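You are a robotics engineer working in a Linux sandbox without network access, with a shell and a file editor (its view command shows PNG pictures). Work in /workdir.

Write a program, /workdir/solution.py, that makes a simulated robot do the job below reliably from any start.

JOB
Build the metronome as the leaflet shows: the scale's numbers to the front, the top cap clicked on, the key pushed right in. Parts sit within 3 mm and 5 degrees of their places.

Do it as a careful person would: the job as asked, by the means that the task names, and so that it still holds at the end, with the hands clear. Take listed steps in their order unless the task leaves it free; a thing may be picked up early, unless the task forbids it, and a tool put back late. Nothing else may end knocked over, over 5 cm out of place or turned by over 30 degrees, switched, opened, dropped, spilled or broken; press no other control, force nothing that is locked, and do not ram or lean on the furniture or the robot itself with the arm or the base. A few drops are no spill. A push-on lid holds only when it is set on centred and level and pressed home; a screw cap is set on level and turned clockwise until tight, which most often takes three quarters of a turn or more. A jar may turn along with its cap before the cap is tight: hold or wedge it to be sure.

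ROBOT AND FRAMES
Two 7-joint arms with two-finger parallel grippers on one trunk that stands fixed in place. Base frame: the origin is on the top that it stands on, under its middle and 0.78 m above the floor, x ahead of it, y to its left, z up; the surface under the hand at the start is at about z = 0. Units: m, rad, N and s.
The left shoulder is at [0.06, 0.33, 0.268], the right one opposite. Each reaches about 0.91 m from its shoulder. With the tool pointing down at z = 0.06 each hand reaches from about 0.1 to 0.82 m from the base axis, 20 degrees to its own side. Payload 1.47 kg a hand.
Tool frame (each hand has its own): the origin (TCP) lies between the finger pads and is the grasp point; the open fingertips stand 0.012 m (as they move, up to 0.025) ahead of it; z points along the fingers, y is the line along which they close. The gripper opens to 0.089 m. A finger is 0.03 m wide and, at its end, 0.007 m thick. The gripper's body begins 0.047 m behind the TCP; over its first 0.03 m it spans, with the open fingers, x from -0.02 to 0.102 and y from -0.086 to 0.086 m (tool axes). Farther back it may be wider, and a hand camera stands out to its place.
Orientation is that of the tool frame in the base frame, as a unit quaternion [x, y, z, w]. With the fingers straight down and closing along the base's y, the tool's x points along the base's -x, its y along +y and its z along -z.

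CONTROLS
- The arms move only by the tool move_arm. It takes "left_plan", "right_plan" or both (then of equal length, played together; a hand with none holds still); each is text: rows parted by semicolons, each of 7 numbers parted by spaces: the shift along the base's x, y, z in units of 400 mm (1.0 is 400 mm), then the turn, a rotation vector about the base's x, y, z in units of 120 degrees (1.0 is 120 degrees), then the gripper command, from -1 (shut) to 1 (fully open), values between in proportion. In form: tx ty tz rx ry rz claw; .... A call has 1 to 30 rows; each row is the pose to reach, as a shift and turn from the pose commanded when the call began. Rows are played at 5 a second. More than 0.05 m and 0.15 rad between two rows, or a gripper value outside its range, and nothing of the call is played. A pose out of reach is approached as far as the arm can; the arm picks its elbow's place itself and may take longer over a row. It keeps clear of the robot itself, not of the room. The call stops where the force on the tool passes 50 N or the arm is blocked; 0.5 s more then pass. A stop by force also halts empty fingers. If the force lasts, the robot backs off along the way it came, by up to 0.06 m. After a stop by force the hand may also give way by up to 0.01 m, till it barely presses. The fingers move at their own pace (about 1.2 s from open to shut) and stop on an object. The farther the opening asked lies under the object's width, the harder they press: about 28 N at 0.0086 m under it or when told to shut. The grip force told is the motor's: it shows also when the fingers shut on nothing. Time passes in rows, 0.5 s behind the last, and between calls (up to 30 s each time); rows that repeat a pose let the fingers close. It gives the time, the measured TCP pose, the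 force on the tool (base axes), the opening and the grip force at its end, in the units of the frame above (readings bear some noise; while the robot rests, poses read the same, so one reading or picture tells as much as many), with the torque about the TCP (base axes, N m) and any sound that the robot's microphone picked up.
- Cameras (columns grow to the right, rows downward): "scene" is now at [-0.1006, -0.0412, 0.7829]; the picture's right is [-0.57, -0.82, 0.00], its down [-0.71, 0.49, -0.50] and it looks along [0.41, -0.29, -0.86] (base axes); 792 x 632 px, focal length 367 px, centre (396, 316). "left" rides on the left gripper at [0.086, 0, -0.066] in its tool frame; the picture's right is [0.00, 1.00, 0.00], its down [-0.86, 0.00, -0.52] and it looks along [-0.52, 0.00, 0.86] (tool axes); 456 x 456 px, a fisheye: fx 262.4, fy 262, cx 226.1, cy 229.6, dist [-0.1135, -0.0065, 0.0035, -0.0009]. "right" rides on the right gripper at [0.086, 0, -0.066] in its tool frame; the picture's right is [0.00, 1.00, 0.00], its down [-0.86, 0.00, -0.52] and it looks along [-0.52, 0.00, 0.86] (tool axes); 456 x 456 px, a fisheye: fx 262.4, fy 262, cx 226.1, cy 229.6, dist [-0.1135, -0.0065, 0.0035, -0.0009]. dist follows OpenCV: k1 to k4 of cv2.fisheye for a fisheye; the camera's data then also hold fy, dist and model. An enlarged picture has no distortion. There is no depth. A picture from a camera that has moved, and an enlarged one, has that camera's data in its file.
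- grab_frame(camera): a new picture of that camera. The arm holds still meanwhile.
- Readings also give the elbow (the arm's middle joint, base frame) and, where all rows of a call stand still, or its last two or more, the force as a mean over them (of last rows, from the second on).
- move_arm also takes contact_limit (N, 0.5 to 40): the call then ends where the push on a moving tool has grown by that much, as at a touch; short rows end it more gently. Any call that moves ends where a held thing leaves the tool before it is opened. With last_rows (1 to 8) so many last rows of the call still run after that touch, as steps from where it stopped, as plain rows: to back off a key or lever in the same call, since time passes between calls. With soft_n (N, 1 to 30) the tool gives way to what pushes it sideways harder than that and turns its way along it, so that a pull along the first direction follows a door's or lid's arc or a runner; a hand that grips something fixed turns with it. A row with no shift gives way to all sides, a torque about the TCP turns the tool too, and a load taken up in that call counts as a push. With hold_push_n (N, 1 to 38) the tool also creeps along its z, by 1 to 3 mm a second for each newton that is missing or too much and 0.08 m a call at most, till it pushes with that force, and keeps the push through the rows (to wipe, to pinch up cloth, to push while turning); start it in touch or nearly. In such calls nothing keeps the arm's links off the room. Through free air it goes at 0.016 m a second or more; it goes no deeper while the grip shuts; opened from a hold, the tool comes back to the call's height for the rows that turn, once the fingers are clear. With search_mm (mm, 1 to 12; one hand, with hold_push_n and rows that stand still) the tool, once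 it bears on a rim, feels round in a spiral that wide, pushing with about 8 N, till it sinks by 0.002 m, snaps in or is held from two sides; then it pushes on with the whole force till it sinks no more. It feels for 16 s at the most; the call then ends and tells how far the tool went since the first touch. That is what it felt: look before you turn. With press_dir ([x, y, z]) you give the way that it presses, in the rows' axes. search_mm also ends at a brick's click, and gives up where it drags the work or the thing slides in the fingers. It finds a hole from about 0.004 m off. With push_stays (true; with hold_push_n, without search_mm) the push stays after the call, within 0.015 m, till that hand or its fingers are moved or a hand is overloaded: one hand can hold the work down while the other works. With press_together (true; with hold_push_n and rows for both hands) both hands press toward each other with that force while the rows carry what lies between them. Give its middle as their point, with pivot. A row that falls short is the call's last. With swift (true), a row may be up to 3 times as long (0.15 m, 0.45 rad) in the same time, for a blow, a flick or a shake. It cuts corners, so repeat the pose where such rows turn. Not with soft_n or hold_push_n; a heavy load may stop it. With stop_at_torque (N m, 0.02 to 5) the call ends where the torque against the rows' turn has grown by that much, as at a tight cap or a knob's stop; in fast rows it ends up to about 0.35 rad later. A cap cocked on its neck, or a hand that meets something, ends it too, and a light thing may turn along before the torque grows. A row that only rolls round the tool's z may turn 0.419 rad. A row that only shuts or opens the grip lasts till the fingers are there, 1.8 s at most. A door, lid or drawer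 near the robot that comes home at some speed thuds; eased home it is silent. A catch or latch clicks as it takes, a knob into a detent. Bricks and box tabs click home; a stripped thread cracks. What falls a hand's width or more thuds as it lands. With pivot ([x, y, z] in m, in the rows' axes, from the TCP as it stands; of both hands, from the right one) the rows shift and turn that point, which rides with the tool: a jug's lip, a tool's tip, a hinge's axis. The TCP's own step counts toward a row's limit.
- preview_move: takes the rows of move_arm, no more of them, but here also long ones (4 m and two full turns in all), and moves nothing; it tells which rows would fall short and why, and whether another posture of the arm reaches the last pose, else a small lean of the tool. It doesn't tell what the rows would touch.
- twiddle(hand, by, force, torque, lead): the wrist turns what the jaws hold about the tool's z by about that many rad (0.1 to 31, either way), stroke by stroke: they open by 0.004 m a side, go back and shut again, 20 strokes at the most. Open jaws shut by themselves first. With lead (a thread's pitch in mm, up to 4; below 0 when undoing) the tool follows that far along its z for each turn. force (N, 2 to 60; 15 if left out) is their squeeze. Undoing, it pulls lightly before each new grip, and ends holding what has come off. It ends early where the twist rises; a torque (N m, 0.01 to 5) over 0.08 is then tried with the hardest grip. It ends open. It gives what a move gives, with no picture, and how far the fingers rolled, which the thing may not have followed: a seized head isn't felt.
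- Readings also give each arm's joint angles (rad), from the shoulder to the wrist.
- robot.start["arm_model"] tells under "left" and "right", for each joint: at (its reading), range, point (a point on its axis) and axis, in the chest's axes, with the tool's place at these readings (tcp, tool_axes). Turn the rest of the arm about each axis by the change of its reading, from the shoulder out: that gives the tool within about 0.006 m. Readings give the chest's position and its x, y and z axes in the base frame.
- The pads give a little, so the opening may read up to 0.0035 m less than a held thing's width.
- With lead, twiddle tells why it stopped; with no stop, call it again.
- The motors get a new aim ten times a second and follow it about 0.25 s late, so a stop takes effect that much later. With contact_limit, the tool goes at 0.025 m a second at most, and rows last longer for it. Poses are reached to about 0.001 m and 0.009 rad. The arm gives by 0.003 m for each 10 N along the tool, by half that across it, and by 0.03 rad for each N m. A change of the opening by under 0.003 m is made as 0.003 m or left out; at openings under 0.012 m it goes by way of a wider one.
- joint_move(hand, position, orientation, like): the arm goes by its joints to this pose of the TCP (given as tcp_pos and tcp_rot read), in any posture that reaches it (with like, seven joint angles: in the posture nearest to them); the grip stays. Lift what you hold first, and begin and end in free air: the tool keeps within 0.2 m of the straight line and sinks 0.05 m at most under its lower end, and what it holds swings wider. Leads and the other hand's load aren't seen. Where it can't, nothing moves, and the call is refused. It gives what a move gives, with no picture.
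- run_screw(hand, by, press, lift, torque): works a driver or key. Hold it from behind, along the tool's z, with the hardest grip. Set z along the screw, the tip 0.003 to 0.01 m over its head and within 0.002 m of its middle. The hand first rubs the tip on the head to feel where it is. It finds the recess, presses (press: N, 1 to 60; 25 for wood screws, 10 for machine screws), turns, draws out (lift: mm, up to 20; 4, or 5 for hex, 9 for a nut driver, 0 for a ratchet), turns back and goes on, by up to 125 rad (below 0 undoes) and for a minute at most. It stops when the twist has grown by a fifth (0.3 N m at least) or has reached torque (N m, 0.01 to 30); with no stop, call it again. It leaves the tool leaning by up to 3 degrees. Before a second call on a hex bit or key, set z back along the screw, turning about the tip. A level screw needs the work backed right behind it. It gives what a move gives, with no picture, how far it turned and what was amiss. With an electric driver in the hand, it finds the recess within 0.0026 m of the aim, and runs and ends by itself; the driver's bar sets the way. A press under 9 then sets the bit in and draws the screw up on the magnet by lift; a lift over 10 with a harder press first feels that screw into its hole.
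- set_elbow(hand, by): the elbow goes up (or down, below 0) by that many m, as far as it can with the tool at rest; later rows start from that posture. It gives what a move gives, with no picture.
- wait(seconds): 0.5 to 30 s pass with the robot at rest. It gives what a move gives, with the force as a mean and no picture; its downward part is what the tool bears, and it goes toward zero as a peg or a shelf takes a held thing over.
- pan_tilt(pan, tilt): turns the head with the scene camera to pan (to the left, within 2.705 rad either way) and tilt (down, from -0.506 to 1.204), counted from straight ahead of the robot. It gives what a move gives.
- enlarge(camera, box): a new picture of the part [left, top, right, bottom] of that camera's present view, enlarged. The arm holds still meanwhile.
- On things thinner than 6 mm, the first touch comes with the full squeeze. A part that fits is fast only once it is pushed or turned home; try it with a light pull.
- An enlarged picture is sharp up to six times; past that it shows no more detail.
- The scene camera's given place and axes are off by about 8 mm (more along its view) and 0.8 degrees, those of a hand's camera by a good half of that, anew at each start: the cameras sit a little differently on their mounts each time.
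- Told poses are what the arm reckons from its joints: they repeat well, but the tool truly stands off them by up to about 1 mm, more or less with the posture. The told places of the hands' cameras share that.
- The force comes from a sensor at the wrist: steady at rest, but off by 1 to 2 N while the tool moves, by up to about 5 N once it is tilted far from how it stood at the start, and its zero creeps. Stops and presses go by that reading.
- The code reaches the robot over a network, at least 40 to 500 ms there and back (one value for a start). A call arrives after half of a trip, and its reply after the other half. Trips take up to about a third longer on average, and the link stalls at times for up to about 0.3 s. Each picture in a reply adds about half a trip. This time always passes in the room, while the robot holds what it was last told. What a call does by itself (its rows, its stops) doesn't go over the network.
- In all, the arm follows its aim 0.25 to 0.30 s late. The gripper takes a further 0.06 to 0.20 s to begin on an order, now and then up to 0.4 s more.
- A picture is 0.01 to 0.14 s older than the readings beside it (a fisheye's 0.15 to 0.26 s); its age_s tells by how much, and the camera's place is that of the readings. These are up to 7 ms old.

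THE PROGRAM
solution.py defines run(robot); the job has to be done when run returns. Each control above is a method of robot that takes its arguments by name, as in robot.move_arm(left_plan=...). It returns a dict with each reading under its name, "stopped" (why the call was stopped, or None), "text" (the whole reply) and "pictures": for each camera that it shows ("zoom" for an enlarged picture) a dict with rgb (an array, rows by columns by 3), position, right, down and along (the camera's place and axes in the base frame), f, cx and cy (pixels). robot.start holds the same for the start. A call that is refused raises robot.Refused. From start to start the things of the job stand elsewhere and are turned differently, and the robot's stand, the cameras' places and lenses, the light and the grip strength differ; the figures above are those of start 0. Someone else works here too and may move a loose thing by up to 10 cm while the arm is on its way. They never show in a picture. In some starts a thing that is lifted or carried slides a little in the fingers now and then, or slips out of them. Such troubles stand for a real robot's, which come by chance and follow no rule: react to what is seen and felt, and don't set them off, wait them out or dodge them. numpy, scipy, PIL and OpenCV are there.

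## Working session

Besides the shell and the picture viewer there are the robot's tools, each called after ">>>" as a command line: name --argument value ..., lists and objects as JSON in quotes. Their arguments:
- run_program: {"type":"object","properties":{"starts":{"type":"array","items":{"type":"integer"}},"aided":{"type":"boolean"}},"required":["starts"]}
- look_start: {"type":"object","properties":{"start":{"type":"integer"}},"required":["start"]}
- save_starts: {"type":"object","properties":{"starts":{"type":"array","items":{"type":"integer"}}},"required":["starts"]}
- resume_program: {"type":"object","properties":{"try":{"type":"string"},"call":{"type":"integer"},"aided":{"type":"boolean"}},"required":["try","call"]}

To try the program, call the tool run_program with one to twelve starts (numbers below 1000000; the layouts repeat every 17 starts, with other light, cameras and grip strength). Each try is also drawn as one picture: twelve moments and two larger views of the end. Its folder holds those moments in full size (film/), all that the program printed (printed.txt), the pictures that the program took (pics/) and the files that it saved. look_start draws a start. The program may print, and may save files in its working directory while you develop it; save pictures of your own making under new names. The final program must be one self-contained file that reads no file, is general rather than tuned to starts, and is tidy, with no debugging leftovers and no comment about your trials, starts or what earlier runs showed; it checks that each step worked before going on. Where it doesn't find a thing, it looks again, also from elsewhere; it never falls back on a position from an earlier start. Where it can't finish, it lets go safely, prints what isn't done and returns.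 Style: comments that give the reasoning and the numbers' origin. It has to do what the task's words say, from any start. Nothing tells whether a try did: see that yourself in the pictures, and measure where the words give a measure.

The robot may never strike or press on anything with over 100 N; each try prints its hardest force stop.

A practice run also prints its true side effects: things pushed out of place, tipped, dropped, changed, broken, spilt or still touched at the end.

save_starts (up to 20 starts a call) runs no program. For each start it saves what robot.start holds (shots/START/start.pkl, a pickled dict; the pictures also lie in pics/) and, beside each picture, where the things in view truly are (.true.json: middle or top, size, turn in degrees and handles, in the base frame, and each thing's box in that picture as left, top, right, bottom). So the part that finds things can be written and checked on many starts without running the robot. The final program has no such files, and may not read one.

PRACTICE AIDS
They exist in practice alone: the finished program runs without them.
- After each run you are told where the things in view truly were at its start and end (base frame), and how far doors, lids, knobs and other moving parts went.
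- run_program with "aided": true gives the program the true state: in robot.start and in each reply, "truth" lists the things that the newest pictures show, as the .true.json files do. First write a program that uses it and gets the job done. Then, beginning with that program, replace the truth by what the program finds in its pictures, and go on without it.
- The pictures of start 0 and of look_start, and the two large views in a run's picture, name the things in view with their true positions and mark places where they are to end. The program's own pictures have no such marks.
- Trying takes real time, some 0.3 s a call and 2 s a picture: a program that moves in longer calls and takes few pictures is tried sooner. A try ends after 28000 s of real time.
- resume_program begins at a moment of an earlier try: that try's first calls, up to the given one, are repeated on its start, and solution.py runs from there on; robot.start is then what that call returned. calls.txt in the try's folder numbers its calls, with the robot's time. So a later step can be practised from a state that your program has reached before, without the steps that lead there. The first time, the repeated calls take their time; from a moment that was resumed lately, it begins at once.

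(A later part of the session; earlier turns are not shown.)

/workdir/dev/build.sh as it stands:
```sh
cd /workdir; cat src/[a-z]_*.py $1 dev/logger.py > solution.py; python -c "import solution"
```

>>> run_program --starts '[1000,1001,1002,1003,1004,1005,1006,1007,1008,1009,1010,1011]'

```text
start 1000: the program ran to its end; ended at 693 s after 334 calls; force stops 0; side effects: none; picture: runs/047_start1000/film.png
truly, at the start (base frame, m): clockwork movement middle [0.258, -0.187, 0.028], turned -6.0 degrees; tempo scale middle [0.309, -0.175, 0.083], turned -90.0 degrees; pendulum rod middle [0.302, -0.103, 0.086], turned -90.0 degrees; sliding weight middle [0.26, -0.127, 0.016], turned -98.0 degrees; pyramid case middle [0.222, -0.452, 0.1], turned 78.0 degrees; winding key middle [0.211, -0.601, 0.022], turned -90.0 degrees; top cap middle [0.286, -0.592, 0.022], turned -72.0 degrees; mug middle [0.588, -0.119, 0.588], turned -95.0 degrees; desk calculator seven button middle [0.542, -0.258, 0.561], slid to -0.0 (shut 0.0, open 0.003); desk calculator eight button middle [0.568, -0.256, 0.561], slid to -0.0 (shut 0.0, open 0.003); silver bangle middle [0.28, -0.82, 0.006], turned 0.0 degrees; desk calculator four button middle [0.544, -0.284, 0.561], slid to -0.0 (shut 0.0, open 0.003); desk calculator nine button middle [0.594, -0.254, 0.561], slid to -0.0 (shut 0.0, open 0.003); desk calculator middle [0.582, -0.273, 0.549], turned 4.0 degrees; desk calculator five button middle [0.57, -0.282, 0.561], slid to -0.0 (shut 0.0, open 0.003); desk calculator one button middle [0.546, -0.31, 0.561], slid to -0.0 (shut 0.0, open 0.003)
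truly, at the end (base frame, m): clockwork movement middle [0.258, -0.308, 0.044], turned -92.0 degrees; tempo scale middle [0.256, -0.309, 0.127], turned -92.0 degrees; pendulum rod middle [0.24, -0.31, 0.115], turned -106.0 degrees; sliding weight middle [0.24, -0.311, 0.135], turned -128.0 degrees; pyramid case middle [0.259, -0.309, 0.116], turned -91.0 degrees; winding key middle [0.254, -0.352, 0.047], turned -92.0 degrees; top cap middle [0.246, -0.309, 0.219], turned -91.0 degrees; ultrasonic cleaner lid middle [0.497, -0.66, 0.124], turned to -0.0 degrees (shut 0.0, open 100.0); ultrasonic cleaner start button middle [0.407, -0.72, 0.048], slid to -0.0 (shut 0.0, open 0.003); ultrasonic cleaner middle [0.478, -0.66, 0.06], turned -90.0 degrees; leaflet middle [0.45, -0.31, 0.154], turned -90.0 degrees; metronome plinth middle [0.26, -0.309, 0.023], turned -90.0 degrees; battery tester middle [0.577, 0.051, 0.563], turned 8.0 degrees; battery tester contact spring middle [0.559, 0.02, 0.574], slid to -0.0 (shut 0.0, open 0.002); project board middle [0.259, -0.31, 0.019], turned -90.0 degrees; cell phone middle [0.58, 0.027, 0.545], turned -75.0 degrees
truly, parts that move: desk calculator seven button slides from 0 (shut) to 3 (open) mm: -0 at the start, -0 to -0 on the way, -0 at the end; desk calculator eight button slides from 0 (shut) to 3 (open) mm: -0 at the start, -0 to -0 on the way, -0 at the end; desk calculator four button slides from 0 (shut) to 3 (open) mm: -0 at the start, -0 to -0 on the way, -0 at the end; desk calculator nine button slides from 0 (shut) to 3 (open) mm: -0 at the start, -0 to -0 on the way, -0 at the end; desk calculator five button slides from 0 (shut) to 3 (open) mm: -0 at the start, -0 to -0 on the way, -0 at the end; desk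 calculator one button slides from 0 (shut) to 3 (open) mm: -0 at the start, -0 to -0 on the way, -0 at the end; ultrasonic cleaner start button slides from 0 (shut) to 3 (open) mm: -0 at the start, -0 to -0 on the way, -0 at the end; ultrasonic cleaner lid turns from 0 (shut) to 100 (open) degrees: -0 at the start, -0 to -0 on the way, -0 at the end
The metronome is built.

start 1001: the program ran to its end; ended at 780 s after 341 calls; force stops 0; side effects: none; picture: runs/047_start1001/film.png
truly, at the start (base frame, m): clockwork movement middle [0.258, -0.047, 0.028], turned -159.0 degrees; tempo scale middle [0.309, -0.175, 0.083], turned -90.0 degrees; pendulum rod middle [0.302, -0.103, 0.086], turned -90.0 degrees; sliding weight middle [0.264, -0.199, 0.016], turned -72.0 degrees; pyramid case middle [0.265, -0.463, 0.1], turned 80.0 degrees; winding key middle [0.212, -0.601, 0.022], turned -90.0 degrees; top cap middle [0.297, -0.595, 0.022], turned -90.0 degrees; mug middle [0.588, -0.119, 0.588], turned -95.0 degrees; desk calculator middle [0.588, -0.275, 0.549], turned 11.0 degrees; silver bangle middle [0.28, -0.82, 0.006], turned 0.0 degrees; bench lamp middle [0.501, 0.01, 0.228], turned -90.0 degrees; ultrasonic cleaner start button middle [0.407, -0.72, 0.048], slid to -0.0 (shut 0.0, open 0.003); running medal middle [0.36, -0.83, 0.003], turned 0.0 degrees; leaflet middle [0.45, -0.31, 0.154], turned -90.0 degrees
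truly, at the end (base frame, m): clockwork movement middle [0.258, -0.309, 0.044], turned -92.0 degrees; tempo scale middle [0.256, -0.309, 0.127], turned -92.0 degrees; pendulum rod middle [0.24, -0.31, 0.115], turned -109.0 degrees; sliding weight middle [0.24, -0.311, 0.135], turned -117.0 degrees; pyramid case middle [0.259, -0.309, 0.116], turned -90.0 degrees; winding key middle [0.255, -0.353, 0.047], turned -91.0 degrees; top cap middle [0.246, -0.309, 0.219], turned -90.0 degrees; ultrasonic cleaner lid middle [0.497, -0.66, 0.124], turned to -0.0 degrees (shut 0.0, open 100.0); ultrasonic cleaner start button middle [0.407, -0.72, 0.048], slid to -0.0 (shut 0.0, open 0.003); ultrasonic cleaner middle [0.478, -0.66, 0.06], turned -90.0 degrees; leaflet middle [0.45, -0.31, 0.154], turned -90.0 degrees; metronome plinth middle [0.26, -0.31, 0.023], turned -90.0 degrees; project board middle [0.259, -0.31, 0.019], turned -90.0 degrees; battery tester middle [0.585, 0.037, 0.563], turned 5.0 degrees; silver bangle middle [0.28, -0.82, 0.006], turned 0.0 degrees; battery tester contact spring middle [0.566, 0.007, 0.574], slid to -0.0 (shut 0.0, open 0.002)
truly, parts that move: ultrasonic cleaner start button slides from 0 (shut) to 3 (open) mm: -0 at the start, -0 to -0 on the way, -0 at the end; ultrasonic cleaner lid turns from 0 (shut) to 100 (open) degrees: -0 at the start, -0 to -0 on the way, -0 at the end; bench lamp switch slides from 0 (shut) to 2 (open) mm: -0 at the start, -0 to -0 on the way, -0 at the end; battery tester contact spring slides from 0 (shut) to 2 (open) mm: -0 at the start, -0 to -0 on the way, -0 at the end
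Trying again: there is no clear way for the hand.
The metronome is built.

start 1002: the program ran to its end; ended at 1085 s after 449 calls; force stops 0; side effects: none; picture: runs/047_start1002/film.png
truly, at the start (base frame, m): clockwork movement middle [0.259, -0.253, 0.028], turned -87.0 degrees; tempo scale middle [0.309, -0.225, 0.083], turned -90.0 degrees; pendulum rod middle [0.302, -0.153, 0.086], turned -90.0 degrees; sliding weight middle [0.278, -0.072, 0.016], turned 61.0 degrees; pyramid case middle [0.232, -0.541, 0.1], turned 174.0 degrees; winding key middle [0.211, -0.651, 0.022], turned -90.0 degrees; top cap middle [0.296, -0.645, 0.022], turned -90.0 degrees; mug middle [0.588, -0.169, 0.588], turned -95.0 degrees; desk calculator seven button middle [0.555, -0.319, 0.561], slid to -0.0 (shut 0.0, open 0.003); silver bangle middle [0.28, -0.87, 0.006], turned 0.0 degrees; bench lamp middle [0.501, -0.04, 0.228], turned -90.0 degrees; desk calculator eight button middle [0.581, -0.318, 0.561], slid to -0.0 (shut 0.0, open 0.003); desk calculator four button middle [0.555, -0.345, 0.561], slid to -0.0 (shut 0.0, open 0.003); desk calculator nine button middle [0.607, -0.318, 0.561], slid to -0.0 (shut 0.0, open 0.003); desk calculator middle [0.594, -0.336, 0.549], turned 1.0 degrees; desk calculator five button middle [0.581, -0.344, 0.561], slid to -0.0 (shut 0.0, open 0.003)
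truly, at the end (base frame, m): clockwork movement middle [0.258, -0.359, 0.044], turned -92.0 degrees; tempo scale middle [0.255, -0.359, 0.127], turned -91.0 degrees; pendulum rod middle [0.24, -0.36, 0.115], turned -106.0 degrees; sliding weight middle [0.24, -0.361, 0.135], turned 20.0 degrees; pyramid case middle [0.259, -0.358, 0.116], turned -90.0 degrees; winding key middle [0.255, -0.403, 0.047], turned -90.0 degrees; top cap middle [0.247, -0.358, 0.219], turned -90.0 degrees; ultrasonic cleaner lid middle [0.497, -0.71, 0.124], turned to -0.0 degrees (shut 0.0, open 100.0); ultrasonic cleaner start button middle [0.407, -0.77, 0.048], slid to -0.0 (shut 0.0, open 0.003); ultrasonic cleaner middle [0.478, -0.71, 0.06], turned -90.0 degrees; leaflet middle [0.45, -0.36, 0.154], turned -90.0 degrees; metronome plinth middle [0.26, -0.36, 0.023], turned -90.0 degrees; project board middle [0.259, -0.36, 0.019], turned -90.0 degrees; silver bangle middle [0.28, -0.87, 0.006], turned 0.0 degrees; battery tester middle [0.594, -0.01, 0.563], turned -3.0 degrees; cell phone middle [0.593, -0.034, 0.545], turned -85.0 degrees
truly, parts that move: desk calculator seven button slides from 0 (shut) to 3 (open) mm: -0 at the start, -0 to -0 on the way, -0 at the end; desk calculator eight button slides from 0 (shut) to 3 (open) mm: -0 at the start, -0 to -0 on the way, -0 at the end; desk calculator four button slides from 0 (shut) to 3 (open) mm: -0 at the start, -0 to -0 on the way, -0 at the end; desk calculator nine button slides from 0 (shut) to 3 (open) mm: -0 at the start, -0 to -0 on the way, -0 at the end; desk calculator five button slides from 0 (shut) to 3 (open) mm: -0 at the start, -0 to -0 on the way, -0 at the end; ultrasonic cleaner start button slides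 from 0 (shut) to 3 (open) mm: -0 at the start, -0 to -0 on the way, -0 at the end; ultrasonic cleaner lid turns from 0 (shut) to 100 (open) degrees: -0 at the start, -0 to -0 on the way, -0 at the end; desk calculator one button slides from 0 (shut) to 3 (open) mm: -0 at the start, -0 to -0 on the way, -0 at the end
Trying again: the movement is not where it was.
Trying again: the scale slipped out of the fingers.
The metronome is built.

start 1003: the program ran to its end; ended at 675 s after 306 calls; force stops 0; side effects: none; picture: runs/047_start1003/film.png
truly, at the start (base frame, m): clockwork movement middle [0.211, -0.015, 0.028], turned 26.0 degrees; tempo scale middle [0.309, -0.175, 0.083], turned -90.0 degrees; pendulum rod middle [0.302, -0.103, 0.086], turned -90.0 degrees; sliding weight middle [0.221, -0.147, 0.016], turned 131.0 degrees; pyramid case middle [0.233, -0.477, 0.1], turned -25.0 degrees; winding key middle [0.211, -0.601, 0.022], turned -90.0 degrees; top cap middle [0.31, -0.601, 0.022], turned 94.0 degrees; mug middle [0.588, -0.119, 0.588], turned -95.0 degrees; cell phone middle [0.595, 0.047, 0.545], turned -75.0 degrees; desk calculator seven button middle [0.541, -0.261, 0.561], slid to -0.0 (shut 0.0, open 0.003); desk calculator eight button middle [0.566, -0.258, 0.561], slid to -0.0 (shut 0.0, open 0.003); desk calculator four button middle [0.544, -0.287, 0.561], slid to -0.0 (shut 0.0, open 0.003); desk calculator middle [0.582, -0.275, 0.549], turned 7.0 degrees; desk calculator five button middle [0.57, -0.284, 0.561], slid to -0.0 (shut 0.0, open 0.003); desk calculator nine button middle [0.592, -0.255, 0.561], slid to -0.0 (shut 0.0, open 0.003); desk calculator one button middle [0.547, -0.313,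 0.561], slid to -0.0 (shut 0.0, open 0.003)
truly, at the end (base frame, m): clockwork movement middle [0.258, -0.309, 0.044], turned -92.0 degrees; tempo scale middle [0.255, -0.309, 0.127], turned -92.0 degrees; pendulum rod middle [0.24, -0.311, 0.115], turned -107.0 degrees; sliding weight middle [0.24, -0.312, 0.135], turned 83.0 degrees; pyramid case middle [0.259, -0.311, 0.116], turned -90.0 degrees; winding key middle [0.254, -0.353, 0.047], turned -92.0 degrees; top cap middle [0.247, -0.311, 0.219], turned -90.0 degrees; ultrasonic cleaner lid middle [0.497, -0.66, 0.124], turned to -0.0 degrees (shut 0.0, open 100.0); ultrasonic cleaner start button middle [0.407, -0.72, 0.048], slid to -0.0 (shut 0.0, open 0.003); ultrasonic cleaner middle [0.478, -0.66, 0.06], turned -90.0 degrees; leaflet middle [0.45, -0.31, 0.154], turned -90.0 degrees; metronome plinth middle [0.26, -0.31, 0.023], turned -90.0 degrees; battery tester middle [0.592, 0.07, 0.563], turned 7.0 degrees; battery tester contact spring middle [0.574, 0.04, 0.574], slid to -0.0 (shut 0.0, open 0.002); project board middle [0.259, -0.31, 0.019], turned -90.0 degrees; cell phone middle [0.595, 0.047, 0.545], turned -75.0 degrees
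truly, parts that move: desk calculator seven button slides from 0 (shut) to 3 (open) mm: -0 at the start, -0 to -0 on the way, -0 at the end; desk calculator eight button slides from 0 (shut) to 3 (open) mm: -0 at the start, -0 to -0 on the way, -0 at the end; desk calculator four button slides from 0 (shut) to 3 (open) mm: -0 at the start, -0 to -0 on the way, -0 at the end; desk calculator five button slides from 0 (shut) to 3 (open) mm: -0 at the start, -0 to -0 on the way, -0 at the end; desk calculator nine button slides from 0 (shut) to 3 (open) mm: -0 at the start, -0 to -0 on the way, -0 at the end; desk calculator one button slides from 0 (shut) to 3 (open) mm: -0 at the start, -0 to -0 on the way, -0 at the end; ultrasonic cleaner start button slides from 0 (shut) to 3 (open) mm: -0 at the start, -0 to -0 on the way, -0 at the end; ultrasonic cleaner lid turns from 0 (shut) to 100 (open) degrees: -0 at the start, -0 to -0 on the way, -0 at the end
The metronome is built.

start 1004: the program ran to its end; ended at 990 s after 425 calls; force stops 0; side effects: none; picture: runs/047_start1004/film.png
truly, at the start (base frame, m): clockwork movement middle [0.219, -0.02, 0.028], turned -85.0 degrees; tempo scale middle [0.309, -0.175, 0.083], turned -90.0 degrees; pendulum rod middle [0.302, -0.103, 0.086], turned -90.0 degrees; sliding weight middle [0.214, -0.165, 0.016], turned 12.0 degrees; pyramid case middle [0.196, -0.472, 0.1], turned 40.0 degrees; winding key middle [0.211, -0.601, 0.022], turned -90.0 degrees; top cap middle [0.296, -0.595, 0.022], turned -90.0 degrees; mug middle [0.588, -0.119, 0.588], turned -95.0 degrees; desk calculator middle [0.594, -0.287, 0.549], turned 3.0 degrees; bench lamp middle [0.501, 0.01, 0.228],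 turned -90.0 degrees; silver bangle middle [0.28, -0.82, 0.006], turned 0.0 degrees; leaflet middle [0.45, -0.31, 0.154], turned -90.0 degrees
truly, at the end (base frame, m): clockwork movement middle [0.258, -0.306, 0.044], turned -93.0 degrees; tempo scale middle [0.255, -0.306, 0.127], turned -93.0 degrees; pendulum rod middle [0.238, -0.308, 0.115], turned -100.0 degrees; sliding weight middle [0.238, -0.309, 0.135], turned -25.0 degrees; pyramid case middle [0.258, -0.305, 0.116], turned -91.0 degrees; winding key middle [0.254, -0.35, 0.047], turned -92.0 degrees; top cap middle [0.246, -0.305, 0.219], turned -91.0 degrees; ultrasonic cleaner lid middle [0.497, -0.66, 0.124], turned to -0.0 degrees (shut 0.0, open 100.0); leaflet middle [0.45, -0.31, 0.154], turned -90.0 degrees; metronome plinth middle [0.259, -0.307, 0.023], turned -91.0 degrees; ultrasonic cleaner start button middle [0.407, -0.72, 0.048], slid to -0.0 (shut 0.0, open 0.003); project board middle [0.259, -0.31, 0.019], turned -90.0 degrees; ultrasonic cleaner middle [0.478, -0.66, 0.06], turned -90.0 degrees
truly, parts that move: ultrasonic cleaner start button slides from 0 (shut) to 3 (open) mm: -0 at the start, -0 to -0 on the way, -0 at the end; ultrasonic cleaner lid turns from 0 (shut) to 100 (open) degrees: -0 at the start, -0 to -0 on the way, -0 at the end; bench lamp switch slides from 0 (shut) to 2 (open) mm: -0 at the start, -0 to -0 on the way, -0 at the end
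Trying again: the key slipped out of the fingers.
Trying again: the fingers shut to 0.0 mm on the key.
Trying again: the hand can't get at the key.
Trying again: the hand can't get at the key.
Trying again: the hand can't get at the key.
Stopped: the hand can't get at the key. Not fitted: key.

start 1005: the program ran to its end; ended at 624 s after 319 calls; force stops 0; side effects: none; picture: runs/047_start1005/film.png
truly, at the start (base frame, m): clockwork movement middle [0.22, -0.066, 0.028], turned 63.0 degrees; tempo scale middle [0.309, -0.225, 0.083], turned -90.0 degrees; pendulum rod middle [0.302, -0.153, 0.086], turned -90.0 degrees; sliding weight middle [0.225, -0.255, 0.016], turned 172.0 degrees; pyramid case middle [0.208, -0.508, 0.1], turned -150.0 degrees; winding key middle [0.211, -0.651, 0.022], turned -90.0 degrees; top cap middle [0.326, -0.65, 0.022], turned -69.0 degrees; mug middle [0.588, -0.169, 0.588], turned -95.0 degrees; desk calculator seven button middle [0.547, -0.32, 0.561], slid to -0.0 (shut 0.0, open 0.003); desk calculator eight button middle [0.572, -0.317, 0.561], slid to -0.0 (shut 0.0, open 0.003); desk calculator four button middle [0.55, -0.346, 0.561], slid to -0.0 (shut 0.0, open 0.003); desk calculator nine button middle [0.598, -0.313, 0.561], slid to -0.0 (shut 0.0, open 0.003); desk calculator middle [0.588, -0.333, 0.549], turned 8.0 degrees; desk calculator five button middle [0.576, -0.342, 0.561], slid to -0.0 (shut 0.0, open 0.003); bench lamp middle [0.501, -0.04, 0.228], turned -90.0 degrees; desk calculator one button middle [0.554, -0.372, 0.561], slid to -0.0 (shut 0.0, open 0.003)
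truly, at the end (base frame, m): clockwork movement middle [0.258, -0.358, 0.044], turned -92.0 degrees; tempo scale middle [0.256, -0.358, 0.127], turned -91.0 degrees; pendulum rod middle [0.24, -0.36, 0.115], turned -106.0 degrees; sliding weight middle [0.239, -0.36, 0.135], turned 156.0 degrees; pyramid case middle [0.259, -0.359, 0.116], turned -90.0 degrees; winding key middle [0.255, -0.402, 0.046], turned -91.0 degrees; top cap middle [0.246, -0.359, 0.219], turned 90.0 degrees; ultrasonic cleaner lid middle [0.497, -0.71, 0.124], turned to -0.0 degrees (shut 0.0, open 100.0); ultrasonic cleaner start button middle [0.407, -0.77, 0.048], slid to -0.0 (shut 0.0, open 0.003); ultrasonic cleaner middle [0.478, -0.71, 0.06], turned -90.0 degrees; leaflet middle [0.45, -0.36, 0.154], turned -90.0 degrees; metronome plinth middle [0.26, -0.359, 0.023], turned -90.0 degrees; battery tester middle [0.578, -0.001, 0.563], turned 4.0 degrees; battery tester contact spring middle [0.559, -0.031, 0.574], slid to -0.0 (shut 0.0, open 0.002); project board middle [0.259, -0.36, 0.019], turned -90.0 degrees; cell phone middle [0.58, -0.024, 0.545], turned -78.0 degrees
truly, parts that move: desk calculator seven button slides from 0 (shut) to 3 (open) mm: -0 at the start, -0 to -0 on the way, -0 at the end; desk calculator eight button slides from 0 (shut) to 3 (open) mm: -0 at the start, -0 to -0 on the way, -0 at the end; desk calculator four button slides from 0 (shut) to 3 (open) mm: -0 at the start, -0 to -0 on the way, -0 at the end; desk calculator nine button slides from 0 (shut) to 3 (open) mm: -0 at the start, -0 to -0 on the way, -0 at the end; desk calculator five button slides from 0 (shut) to 3 (open) mm: -0 at the start, -0 to -0 on the way, -0 at the end; desk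 calculator one button slides from 0 (shut) to 3 (open) mm: -0 at the start, -0 to -0 on the way, -0 at the end; ultrasonic cleaner lid turns from 0 (shut) to 100 (open) degrees: -0 at the start, -0 to -0 on the way, -0 at the end; ultrasonic cleaner start button slides from 0 (shut) to 3 (open) mm: -0 at the start, -0 to -0 on the way, -0 at the end
The metronome is built.

start 1006: the program ran to its end; ended at 702 s after 289 calls; force stops 0; side effects: none; picture: runs/047_start1006/film.png
truly, at the start (base frame, m): clockwork movement middle [0.269, -0.115, 0.028], turned -158.0 degrees; tempo scale middle [0.309, -0.275, 0.083], turned -90.0 degrees; pendulum rod middle [0.302, -0.203, 0.086], turned -90.0 degrees; sliding weight middle [0.211, -0.181, 0.016], turned -33.0 degrees; pyramid case middle [0.252, -0.557, 0.1], turned -114.0 degrees; winding key middle [0.211, -0.701, 0.022], turned -90.0 degrees; top cap middle [0.297, -0.695, 0.022], turned -90.0 degrees; cell phone middle [0.588, -0.05, 0.545], turned -90.0 degrees; battery tester middle [0.591, -0.026, 0.563], turned -8.0 degrees; mug middle [0.588, -0.219, 0.588], turned -95.0 degrees; bench lamp middle [0.501, -0.09, 0.228], turned -90.0 degrees; desk calculator seven button middle [0.545, -0.354, 0.561], slid to -0.0 (shut 0.0, open 0.003); desk calculator eight button middle [0.571, -0.352, 0.561], slid to -0.0 (shut 0.0, open 0.003); desk calculator four button middle [0.546, -0.38, 0.561], slid to -0.0 (shut 0.0, open 0.003); silver bangle middle [0.28, -0.92, 0.006], turned 0.0 degrees; desk calculator nine button middle [0.597, -0.351, 0.561], slid to -0.0 (shut 0.0, open 0.003)
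truly, at the end (base frame, m): clockwork movement middle [0.258, -0.408, 0.044], turned -92.0 degrees; tempo scale middle [0.256, -0.409, 0.127], turned -91.0 degrees; pendulum rod middle [0.238, -0.41, 0.115], turned -105.0 degrees; sliding weight middle [0.238, -0.41, 0.135], turned 67.0 degrees; pyramid case middle [0.259, -0.408, 0.116], turned -90.0 degrees; winding key middle [0.255, -0.452, 0.047], turned -91.0 degrees; top cap middle [0.246, -0.408, 0.219], turned -90.0 degrees; rechargeable battery middle [0.557, 0.081, 0.547], turned -86.0 degrees; ultrasonic cleaner lid middle [0.497, -0.76, 0.124], turned to -0.0 degrees (shut 0.0, open 100.0); ultrasonic cleaner start button middle [0.407, -0.82, 0.048], slid to -0.0 (shut 0.0, open 0.003); ultrasonic cleaner middle [0.478, -0.76, 0.06], turned -90.0 degrees; leaflet middle [0.45, -0.41, 0.154], turned -90.0 degrees; metronome plinth middle [0.26, -0.409, 0.023], turned -90.0 degrees; battery tester middle [0.591, -0.026, 0.563], turned -8.0 degrees; cell phone middle [0.588, -0.05, 0.545], turned -90.0 degrees; project board middle [0.259, -0.41, 0.019], turned -90.0 degrees
truly, parts that move: desk calculator seven button slides from 0 (shut) to 3 (open) mm: -0 at the start, -0 to -0 on the way, -0 at the end; desk calculator eight button slides from 0 (shut) to 3 (open) mm: -0 at the start, -0 to -0 on the way, -0 at the end; desk calculator four button slides from 0 (shut) to 3 (open) mm: -0 at the start, -0 to -0 on the way, -0 at the end; desk calculator nine button slides from 0 (shut) to 3 (open) mm: -0 at the start, -0 to -0 on the way, -0 at the end; ultrasonic cleaner lid turns from 0 (shut) to 100 (open) degrees: -0 at the start, -0 to -0 on the way, -0 at the end; ultrasonic cleaner start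 button slides from 0 (shut) to 3 (open) mm: -0 at the start, -0 to -0 on the way, -0 at the end; desk calculator one button slides from 0 (shut) to 3 (open) mm: -0 at the start, -0 to -0 on the way, -0 at the end; desk calculator clear button slides from 0 (shut) to 3 (open) mm: -0 at the start, -0 to -0 on the way, -0 at the end
The metronome is built.

start 1007: the program ran to its end; ended at 690 s after 284 calls; force stops 0; side effects: none; picture: runs/047_start1007/film.png
truly, at the start (base frame, m): clockwork movement middle [0.219, -0.022, 0.028], turned 157.0 degrees; tempo scale middle [0.309, -0.175, 0.083], turned -90.0 degrees; pendulum rod middle [0.302, -0.103, 0.086], turned -90.0 degrees; sliding weight middle [0.252, -0.09, 0.016], turned -81.0 degrees; pyramid case middle [0.271, -0.485, 0.1], turned -96.0 degrees; winding key middle [0.211, -0.601, 0.022], turned -90.0 degrees; top cap middle [0.296, -0.595, 0.022], turned -90.0 degrees; mug middle [0.588, -0.119, 0.588], turned -95.0 degrees; desk calculator seven button middle [0.546, -0.265, 0.561], slid to -0.0 (shut 0.0, open 0.003); desk calculator eight button middle [0.572, -0.26, 0.561], slid to -0.0 (shut 0.0, open 0.003); desk calculator four button middle [0.551, -0.29, 0.561], slid to -0.0 (shut 0.0, open 0.003); desk calculator nine button middle [0.597, -0.255, 0.561], slid to -0.0 (shut 0.0, open 0.003); desk calculator middle [0.588, -0.275, 0.549], turned 11.0 degrees; desk calculator five button middle [0.577, -0.285, 0.561], slid to -0.0 (shut 0.0, open 0.003); desk calculator one button middle [0.556, -0.316, 0.561], slid to -0.0 (shut 0.0, open 0.003); desk calculator divide button middle [0.623, -0.25, 0.561], slid to -0.0 (shut 0.0, open 0.003)
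truly, at the end (base frame, m): clockwork movement middle [0.258, -0.309, 0.044], turned -92.0 degrees; tempo scale middle [0.256, -0.308, 0.127], turned -92.0 degrees; pendulum rod middle [0.24, -0.31, 0.115], turned -106.0 degrees; sliding weight middle [0.239, -0.311, 0.135], turned -127.0 degrees; pyramid case middle [0.26, -0.309, 0.116], turned -90.0 degrees; winding key middle [0.255, -0.353, 0.047], turned -91.0 degrees; top cap middle [0.247, -0.309, 0.219], turned -90.0 degrees; ultrasonic cleaner lid middle [0.497, -0.66, 0.124], turned to -0.0 degrees (shut 0.0, open 100.0); ultrasonic cleaner start button middle [0.407, -0.72, 0.048], slid to -0.0 (shut 0.0, open 0.003); ultrasonic cleaner middle [0.478, -0.66, 0.06], turned -90.0 degrees; leaflet middle [0.45, -0.31, 0.154], turned -90.0 degrees; metronome plinth middle [0.26, -0.31, 0.023], turned -90.0 degrees; battery tester middle [0.577, 0.042, 0.563], turned 9.0 degrees; project board middle [0.259, -0.31, 0.019], turned -90.0 degrees; battery tester contact spring middle [0.561, 0.01, 0.574], slid to -0.0 (shut 0.0, open 0.002); silver bangle middle [0.28, -0.82, 0.006], turned 0.0 degrees
truly, parts that move: desk calculator seven button slides from 0 (shut) to 3 (open) mm: -0 at the start, -0 to -0 on the way, -0 at the end; desk calculator eight button slides from 0 (shut) to 3 (open) mm: -0 at the start, -0 to -0 on the way, -0 at the end; desk calculator four button slides from 0 (shut) to 3 (open) mm: -0 at the start, -0 to -0 on the way, -0 at the end; desk calculator nine button slides from 0 (shut) to 3 (open) mm: -0 at the start, -0 to -0 on the way, -0 at the end; desk calculator five button slides from 0 (shut) to 3 (open) mm: -0 at the start, -0 to -0 on the way, -0 at the end; desk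 calculator one button slides from 0 (shut) to 3 (open) mm: -0 at the start, -0 to -0 on the way, -0 at the end; desk calculator divide button slides from 0 (shut) to 3 (open) mm: -0 at the start, -0 to -0 on the way, -0 at the end; ultrasonic cleaner start button slides from 0 (shut) to 3 (open) mm: -0 at the start, -0 to -0 on the way, -0 at the end
The metronome is built.

start 1008: the program ran to its end; ended at 674 s after 338 calls; force stops 0; side effects: none; picture: runs/047_start1008/film.png
truly, at the start (base frame, m): clockwork movement middle [0.261, -0.143, 0.028], turned -140.0 degrees; tempo scale middle [0.309, -0.275, 0.083], turned -90.0 degrees; pendulum rod middle [0.302, -0.203, 0.086], turned -90.0 degrees; sliding weight middle [0.205, -0.295, 0.016], turned 172.0 degrees; pyramid case middle [0.207, -0.569, 0.1], turned 20.0 degrees; winding key middle [0.211, -0.701, 0.022], turned -90.0 degrees; top cap middle [0.315, -0.69, 0.022], turned 83.0 degrees; mug middle [0.588, -0.219, 0.588], turned -95.0 degrees; desk calculator seven button middle [0.538, -0.363, 0.561], slid to -0.0 (shut 0.0, open 0.003); bench lamp middle [0.501, -0.09, 0.228], turned -90.0 degrees; desk calculator eight button middle [0.564, -0.361, 0.561], slid to -0.0 (shut 0.0, open 0.003); desk calculator four button middle [0.54, -0.389, 0.561], slid to -0.0 (shut 0.0, open 0.003); desk calculator nine button middle [0.59, -0.359, 0.561], slid to -0.0 (shut 0.0, open 0.003); silver bangle middle [0.28, -0.92, 0.006], turned 0.0 degrees; desk calculator middle [0.579, -0.378, 0.549], turned 5.0 degrees; desk calculator five button middle [0.566, -0.387, 0.561], slid to -0.0 (shut 0.0, open 0.003)
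truly, at the end (base frame, m): clockwork movement middle [0.258, -0.408, 0.044], turned -92.0 degrees; tempo scale middle [0.256, -0.409, 0.127], turned -91.0 degrees; pendulum rod middle [0.24, -0.41, 0.115], turned -106.0 degrees; sliding weight middle [0.239, -0.411, 0.135], turned 169.0 degrees; pyramid case middle [0.26, -0.41, 0.116], turned -90.0 degrees; winding key middle [0.255, -0.452, 0.046], turned -90.0 degrees; top cap middle [0.248, -0.41, 0.219], turned -91.0 degrees; rechargeable battery middle [0.552, 0.055, 0.547], turned -92.0 degrees; ultrasonic cleaner lid middle [0.497, -0.76, 0.124], turned to -0.0 degrees (shut 0.0, open 100.0); ultrasonic cleaner start button middle [0.407, -0.82, 0.048], slid to -0.0 (shut 0.0, open 0.003); ultrasonic cleaner middle [0.478, -0.76, 0.06], turned -90.0 degrees; leaflet middle [0.45, -0.41, 0.154], turned -90.0 degrees; metronome plinth middle [0.26, -0.409, 0.023], turned -90.0 degrees; battery tester middle [0.587, -0.042, 0.563], turned -4.0 degrees; project board middle [0.259, -0.41, 0.019], turned -90.0 degrees; cell phone middle [0.586, -0.065, 0.545], turned -86.0 degrees
truly, parts that move: desk calculator seven button slides from 0 (shut) to 3 (open) mm: -0 at the start, -0 to -0 on the way, -0 at the end; desk calculator eight button slides from 0 (shut) to 3 (open) mm: -0 at the start, -0 to -0 on the way, -0 at the end; desk calculator four button slides from 0 (shut) to 3 (open) mm: -0 at the start, -0 to -0 on the way, -0 at the end; desk calculator nine button slides from 0 (shut) to 3 (open) mm: -0 at the start, -0 to -0 on the way, -0 at the end; desk calculator five button slides from 0 (shut) to 3 (open) mm: -0 at the start, -0 to -0 on the way, -0 at the end; ultrasonic cleaner start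 button slides from 0 (shut) to 3 (open) mm: -0 at the start, -0 to -0 on the way, -0 at the end; ultrasonic cleaner lid turns from 0 (shut) to 100 (open) degrees: -0 at the start, -0 to -0 on the way, -0 at the end; desk calculator one button slides from 0 (shut) to 3 (open) mm: -0 at the start, -0 to -0 on the way, -0 at the end
The metronome is built.

start 1009: the program ran to its end; ended at 782 s after 375 calls; force stops 0; side effects: none; picture: runs/047_start1009/film.png
truly, at the start (base frame, m): clockwork movement middle [0.233, -0.176, 0.028], turned -55.0 degrees; tempo scale middle [0.309, -0.175, 0.083], turned -90.0 degrees; pendulum rod middle [0.302, -0.103, 0.086], turned -90.0 degrees; sliding weight middle [0.285, -0.066, 0.016], turned 147.0 degrees; pyramid case middle [0.272, -0.485, 0.1], turned -96.0 degrees; winding key middle [0.212, -0.601, 0.022], turned -90.0 degrees; top cap middle [0.294, -0.609, 0.022], turned 99.0 degrees; mug middle [0.588, -0.119, 0.588], turned -95.0 degrees; desk calculator seven button middle [0.546, -0.265, 0.561], slid to -0.0 (shut 0.0, open 0.003); desk calculator eight button middle [0.572, -0.26, 0.561], slid to -0.0 (shut 0.0, open 0.003); desk calculator nine button middle [0.597, -0.255, 0.561], slid to -0.0 (shut 0.0, open 0.003); desk calculator four button middle [0.551, -0.29, 0.561], slid to -0.0 (shut 0.0, open 0.003); desk calculator middle [0.588, -0.275, 0.549], turned 11.0 degrees; desk calculator five button middle [0.577, -0.285, 0.561], slid to -0.0 (shut 0.0, open 0.003); desk calculator divide button middle [0.623, -0.25, 0.561], slid to -0.0 (shut 0.0, open 0.003); bench lamp middle [0.501, 0.01, 0.228], turned -90.0 degrees
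truly, at the end (base frame, m): clockwork movement middle [0.258, -0.308, 0.044], turned -92.0 degrees; tempo scale middle [0.256, -0.308, 0.127], turned -92.0 degrees; pendulum rod middle [0.239, -0.31, 0.115], turned -101.0 degrees; sliding weight middle [0.239, -0.31, 0.135], turned 66.0 degrees; pyramid case middle [0.258, -0.31, 0.116], turned -90.0 degrees; winding key middle [0.254, -0.352, 0.047], turned -92.0 degrees; top cap middle [0.246, -0.31, 0.219], turned 89.0 degrees; ultrasonic cleaner lid middle [0.497, -0.66, 0.124], turned to -0.0 degrees (shut 0.0, open 100.0); ultrasonic cleaner start button middle [0.407, -0.72, 0.048], slid to -0.0 (shut 0.0, open 0.003); ultrasonic cleaner middle [0.478, -0.66, 0.06], turned -90.0 degrees; leaflet middle [0.45, -0.31, 0.154], turned -90.0 degrees; metronome plinth middle [0.26, -0.309, 0.023], turned -90.0 degrees; cell phone middle [0.588, 0.044, 0.545], turned -85.0 degrees; project board middle [0.259, -0.31, 0.019], turned -90.0 degrees; silver bangle middle [0.28, -0.82, 0.006], turned 0.0 degrees; running medal middle [0.36, -0.83, 0.003], turned 0.0 degrees
truly, parts that move: desk calculator seven button slides from 0 (shut) to 3 (open) mm: -0 at the start, -0 to -0 on the way, -0 at the end; desk calculator eight button slides from 0 (shut) to 3 (open) mm: -0 at the start, -0 to -0 on the way, -0 at the end; desk calculator nine button slides from 0 (shut) to 3 (open) mm: -0 at the start, -0 to -0 on the way, -0 at the end; desk calculator four button slides from 0 (shut) to 3 (open) mm: -0 at the start, -0 to -0 on the way, -0 at the end; desk calculator five button slides from 0 (shut) to 3 (open) mm: -0 at the start, -0 to -0 on the way, -0 at the end; desk calculator divide button slides from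 0 (shut) to 3 (open) mm: -0 at the start, -0 to -0 on the way, -0 at the end; ultrasonic cleaner start button slides from 0 (shut) to 3 (open) mm: -0 at the start, -0 to -0 on the way, -0 at the end; ultrasonic cleaner lid turns from 0 (shut) to 100 (open) degrees: -0 at the start, -0 to -0 on the way, -0 at the end
Trying again: the movement slipped out of the fingers.
The metronome is built.

start 1010: the program ran to its end; ended at 734 s after 357 calls; force stops 0; side effects: none; picture: runs/047_start1010/film.png
truly, at the start (base frame, m): clockwork movement middle [0.22, -0.185, 0.028], turned -82.0 degrees; tempo scale middle [0.309, -0.175, 0.083], turned -90.0 degrees; pendulum rod middle [0.302, -0.103, 0.086], turned -90.0 degrees; sliding weight middle [0.312, -0.214, 0.016], turned -173.0 degrees; pyramid case middle [0.216, -0.479, 0.1], turned 80.0 degrees; winding key middle [0.211, -0.601, 0.022], turned -90.0 degrees; top cap middle [0.296, -0.595, 0.022], turned -90.0 degrees; mug middle [0.588, -0.119, 0.588], turned -95.0 degrees; desk calculator seven button middle [0.546, -0.265, 0.561], slid to -0.0 (shut 0.0, open 0.003); desk calculator eight button middle [0.572, -0.26, 0.561], slid to -0.0 (shut 0.0, open 0.003); desk calculator four button middle [0.551, -0.29, 0.561], slid to -0.0 (shut 0.0, open 0.003); desk calculator nine button middle [0.597, -0.255, 0.561], slid to -0.0 (shut 0.0, open 0.003); desk calculator middle [0.588, -0.275, 0.549], turned 11.0 degrees; desk calculator five button middle [0.577, -0.285, 0.561], slid to -0.0 (shut 0.0, open 0.003); silver bangle middle [0.28, -0.82, 0.006], turned 0.0 degrees; desk calculator one button middle [0.556, -0.316, 0.561], slid to -0.0 (shut 0.0, open 0.003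)
truly, at the end (base frame, m): clockwork movement middle [0.258, -0.309, 0.044], turned -92.0 degrees; tempo scale middle [0.255, -0.308, 0.127], turned -92.0 degrees; pendulum rod middle [0.239, -0.31, 0.115], turned -105.0 degrees; sliding weight middle [0.239, -0.311, 0.135], turned -25.0 degrees; pyramid case middle [0.259, -0.31, 0.116], turned -90.0 degrees; winding key middle [0.255, -0.353, 0.047], turned -91.0 degrees; top cap middle [0.247, -0.31, 0.219], turned -90.0 degrees; ultrasonic cleaner lid middle [0.497, -0.66, 0.124], turned to -0.0 degrees (shut 0.0, open 100.0); ultrasonic cleaner start button middle [0.407, -0.72, 0.048], slid to -0.0 (shut 0.0, open 0.003); ultrasonic cleaner middle [0.478, -0.66, 0.06], turned -90.0 degrees; leaflet middle [0.45, -0.31, 0.154], turned -90.0 degrees; metronome plinth middle [0.26, -0.31, 0.023], turned -90.0 degrees; project board middle [0.259, -0.31, 0.019], turned -90.0 degrees; silver bangle middle [0.28, -0.82, 0.006], turned 0.0 degrees; cell phone middle [0.589, 0.025, 0.545], turned -80.0 degrees; running medal middle [0.36, -0.83, 0.003], turned 0.0 degrees
truly, parts that move: desk calculator seven button slides from 0 (shut) to 3 (open) mm: -0 at the start, -0 to -0 on the way, -0 at the end; desk calculator eight button slides from 0 (shut) to 3 (open) mm: -0 at the start, -0 to -0 on the way, -0 at the end; desk calculator four button slides from 0 (shut) to 3 (open) mm: -0 at the start, -0 to -0 on the way, -0 at the end; desk calculator nine button slides from 0 (shut) to 3 (open) mm: -0 at the start, -0 to -0 on the way, -0 at the end; desk calculator five button slides from 0 (shut) to 3 (open) mm: -0 at the start, -0 to -0 on the way, -0 at the end; desk calculator one button slides from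 0 (shut) to 3 (open) mm: -0 at the start, -0 to -0 on the way, -0 at the end; ultrasonic cleaner start button slides from 0 (shut) to 3 (open) mm: -0 at the start, -0 to -0 on the way, -0 at the end; ultrasonic cleaner lid turns from 0 (shut) to 100 (open) degrees: -0 at the start, -0 to -0 on the way, -0 at the end
Trying again: the fingers met something over the movement.
The metronome is built.

start 1011: the program ran to its end; ended at 775 s after 350 calls; force stops 0; side effects: none; picture: runs/047_start1011/film.png
truly, at the start (base frame, m): clockwork movement middle [0.21, -0.2, 0.028], turned 169.0 degrees; tempo scale middle [0.309, -0.175, 0.083], turned -90.0 degrees; pendulum rod middle [0.302, -0.103, 0.086], turned -90.0 degrees; sliding weight middle [0.217, -0.03, 0.016], turned -82.0 degrees; pyramid case middle [0.228, -0.455, 0.1], turned -114.0 degrees; winding key middle [0.211, -0.601, 0.022], turned -90.0 degrees; top cap middle [0.28, -0.606, 0.022], turned -49.0 degrees; mug middle [0.588, -0.119, 0.588], turned -95.0 degrees; desk calculator seven button middle [0.553, -0.264, 0.561], slid to -0.0 (shut 0.0, open 0.003); desk calculator eight button middle [0.579, -0.262, 0.561], slid to -0.0 (shut 0.0, open 0.003); desk calculator four button middle [0.556, -0.29, 0.561], slid to -0.0 (shut 0.0, open 0.003); desk calculator middle [0.594, -0.278, 0.549], turned 6.0 degrees; desk calculator five button middle [0.582, -0.287, 0.561], slid to -0.0 (shut 0.0, open 0.003); desk calculator nine button middle [0.605, -0.259, 0.561], slid to -0.0 (shut 0.0, open 0.003); desk calculator one button middle [0.559, -0.316, 0.561], slid to -0.0 (shut 0.0, open 0.003); bench lamp middle [0.501, 0.01, 0.228], turned -90.0 degrees
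truly, at the end (base frame, m): clockwork movement middle [0.258, -0.309, 0.044], turned -92.0 degrees; tempo scale middle [0.256, -0.308, 0.127], turned -91.0 degrees; pendulum rod middle [0.24, -0.31, 0.115], turned -106.0 degrees; sliding weight middle [0.24, -0.311, 0.135], turned -128.0 degrees; pyramid case middle [0.259, -0.31, 0.116], turned -90.0 degrees; winding key middle [0.255, -0.353, 0.047], turned -91.0 degrees; top cap middle [0.246, -0.31, 0.219], turned 91.0 degrees; ultrasonic cleaner lid middle [0.497, -0.66, 0.124], turned to -0.0 degrees (shut 0.0, open 100.0); ultrasonic cleaner start button middle [0.407, -0.72, 0.048], slid to -0.0 (shut 0.0, open 0.003); ultrasonic cleaner middle [0.478, -0.66, 0.06], turned -90.0 degrees; leaflet middle [0.45, -0.31, 0.154], turned -90.0 degrees; metronome plinth middle [0.26, -0.31, 0.023], turned -90.0 degrees; project board middle [0.259, -0.31, 0.019], turned -90.0 degrees; silver bangle middle [0.28, -0.82, 0.006], turned 0.0 degrees; battery tester middle [0.595, 0.034, 0.563], turned 2.0 degrees; battery tester contact spring middle [0.575, 0.005, 0.574], slid to -0.0 (shut 0.0, open 0.002)
truly, parts that move: desk calculator seven button slides from 0 (shut) to 3 (open) mm: -0 at the start, -0 to -0 on the way, -0 at the end; desk calculator eight button slides from 0 (shut) to 3 (open) mm: -0 at the start, -0 to -0 on the way, -0 at the end; desk calculator four button slides from 0 (shut) to 3 (open) mm: -0 at the start, -0 to -0 on the way, -0 at the end; desk calculator five button slides from 0 (shut) to 3 (open) mm: -0 at the start, -0 to -0 on the way, -0 at the end; desk calculator nine button slides from 0 (shut) to 3 (open) mm: -0 at the start, -0 to -0 on the way, -0 at the end; desk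 calculator one button slides from 0 (shut) to 3 (open) mm: -0 at the start, -0 to -0 on the way, -0 at the end; ultrasonic cleaner start button slides from 0 (shut) to 3 (open) mm: -0 at the start, -0 to -0 on the way, -0 at the end; ultrasonic cleaner lid turns from 0 (shut) to 100 (open) degrees: -0 at the start, -0 to -0 on the way, -0 at the end
Trying again: the movement is not where it was.
The metronome is built.
```

View /workdir/runs/047_start1004/film.png

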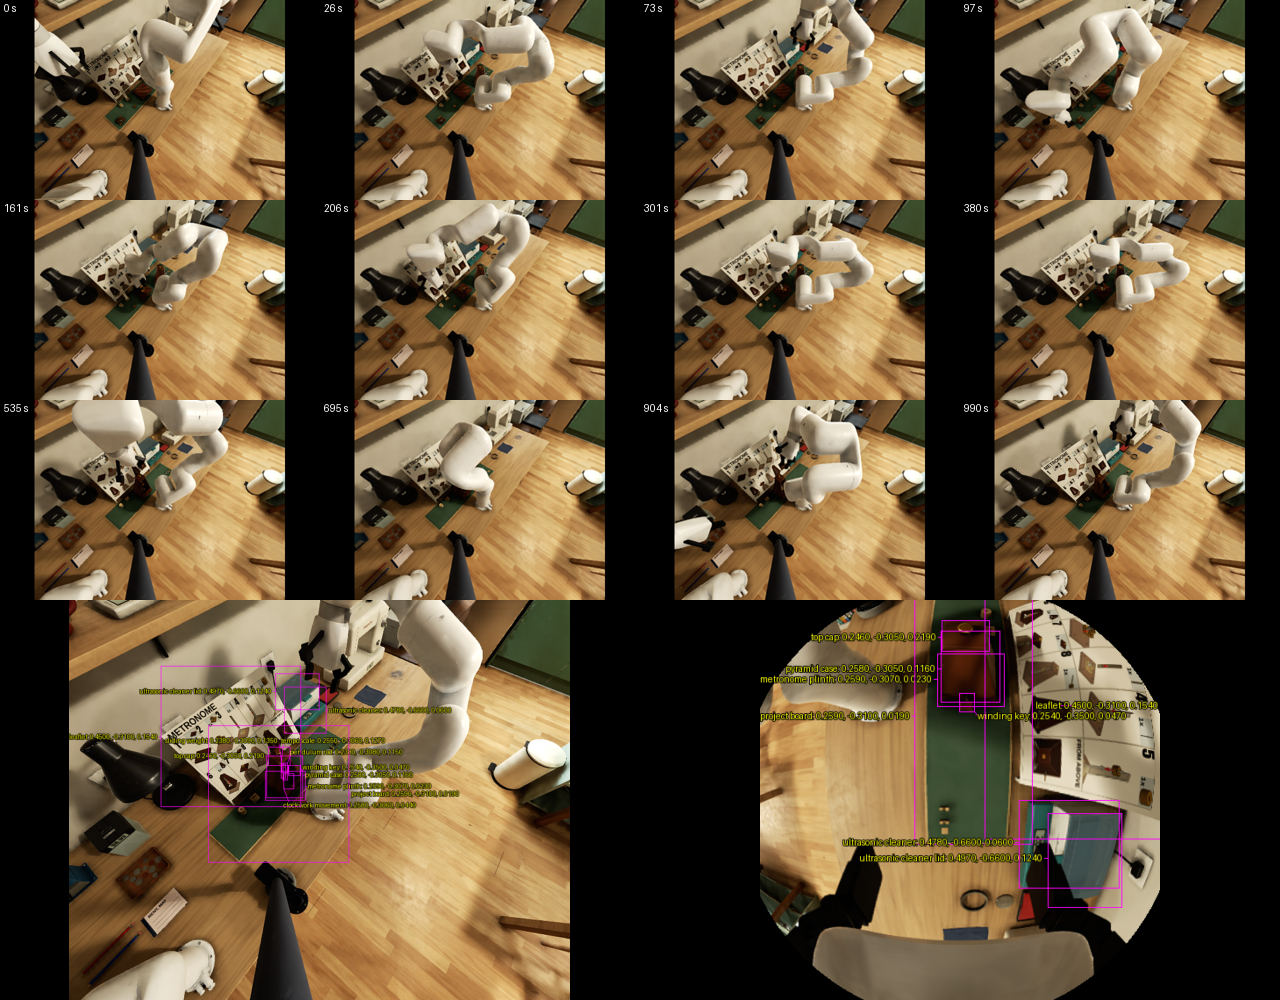

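```bash
cd /workdir; ls runs/047_start1004 runs/047_start1004/pics | head -30; sed -n 1,6p runs/047_start1004/calls.txt | cut -c1-300; grep -n -i "left the tool\|slip" runs/047_start1004/calls.txt | cut -c1-300; cat dev/replay.sh dev/x_replay.py dev/mock.py
```

```text
runs/047_start1004:
calls.txt
film
film.png
pics
printed.txt
solution.py

runs/047_start1004/pics:
000_left.json
000_left.png
000_right.json
000_right.png
000_scene.json
000_scene.png
009_zoom.json
009_zoom.png
013_zoom.json
013_zoom.png
016_zoom.json
016_zoom.png
018_zoom.json
018_zoom.png
021_zoom.json
021_zoom.png
023_zoom.json
023_zoom.png
026_zoom.json
026_zoom.png
028_zoom.json
1 0.9 s move_arm
2 4.6 s move_arm
3 6.0 s move_arm
4 8.9 s move_arm
5 11.4 s move_arm
6 14.5 s move_arm
# usage: replay.sh run upto
cd /workdir; sh dev/build.sh; (echo "RUN='$1'; UPTO=$2"; cat dev/x_replay.py) >> solution.py

class _Replay:
    def __init__(s,r):
        s._r=r; s.Refused=r.Refused; s.L=_pk.load(open('/workdir/runs/%s/log.pkl'%RUN,'rb')); s.i=0; s.start=s._o(); s.skip={}; d=None
        for l in open('/workdir/runs/%s/notes.txt'%RUN):
            if ' DROP ' in l: d=int(l.split()[0])
            elif d and ' stop ' in l: s.skip[d]=int(l.split()[0]); d=None
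    def _o(s):
        o=dict(s.L[s.i][2]); o['pictures']={c:{**p,'rgb':_cv.imdecode(p['rgb'],1)} for c,p in o['pictures'].items()}; return o
    def __getattr__(s,n):
        def g(**k):
            if s.i>=UPTO: return getattr(s._r,n)(**k)
            s.i+=1; assert s.L[s.i][0]==n,(s.i,n)
            if s.i in s.skip: s.i=s.skip[s.i]; return dict(s._o(),stopped='the held thing left the tool')
            return s._o()
        return g
_run1=run
def run(robot): _run1(_Replay(robot))
exec(open('/workdir/dev/lab.py').read())
import json,time
NAMES={'movement':'clockwork movement','weight':'sliding weight','case':'pyramid case','cap':'top cap','scale':'tempo scale','rod':'pendulum rod','key':'winding key'}
class Fake:
    def __init__(s,start=0):
        s.start=pickle.load(open(f'/workdir/shots/{start}/start.pkl','rb'))
    def preview_move(s,**k): return {'text':''}
def mkjob(start):
    j=Job(Fake(start)); T={}
    for f in glob.glob(f'/workdir/shots/{start}/pics/*.true.json'):
        for t in json.load(open(f))['things']: T[t['name']]=t
    B=shift(0.259,round(T['winding key']['centre'][1]+0.291,2),0.008)
    j.bench.board=j.bench["plinth"].pose=B
    for p in j.bench.kit[1:]:
        t=T[NAMES[p.name]]
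        p.pose=B@p.holder if p.holder is not None else shift(*t['centre'][:2],0.008)@turn(z=(t['yaw']+90)*DEG)
    a=j.arm; a.wy=-np.pi/2; a.pose=a.aim=hand_pose(apply(B,(0,0,0.3)),a.wy)
    a.wound_yaw=lambda:a.wy
    def play(poses,**o):
        for p in poses: a.wy=wrap(yaw_of(p),middle=a.wy); a.pose=a.aim=p
        a.opening=a.asked or a.opening; a.last=poses
    a.play=play; a.unfold=lambda:0
    return j
```

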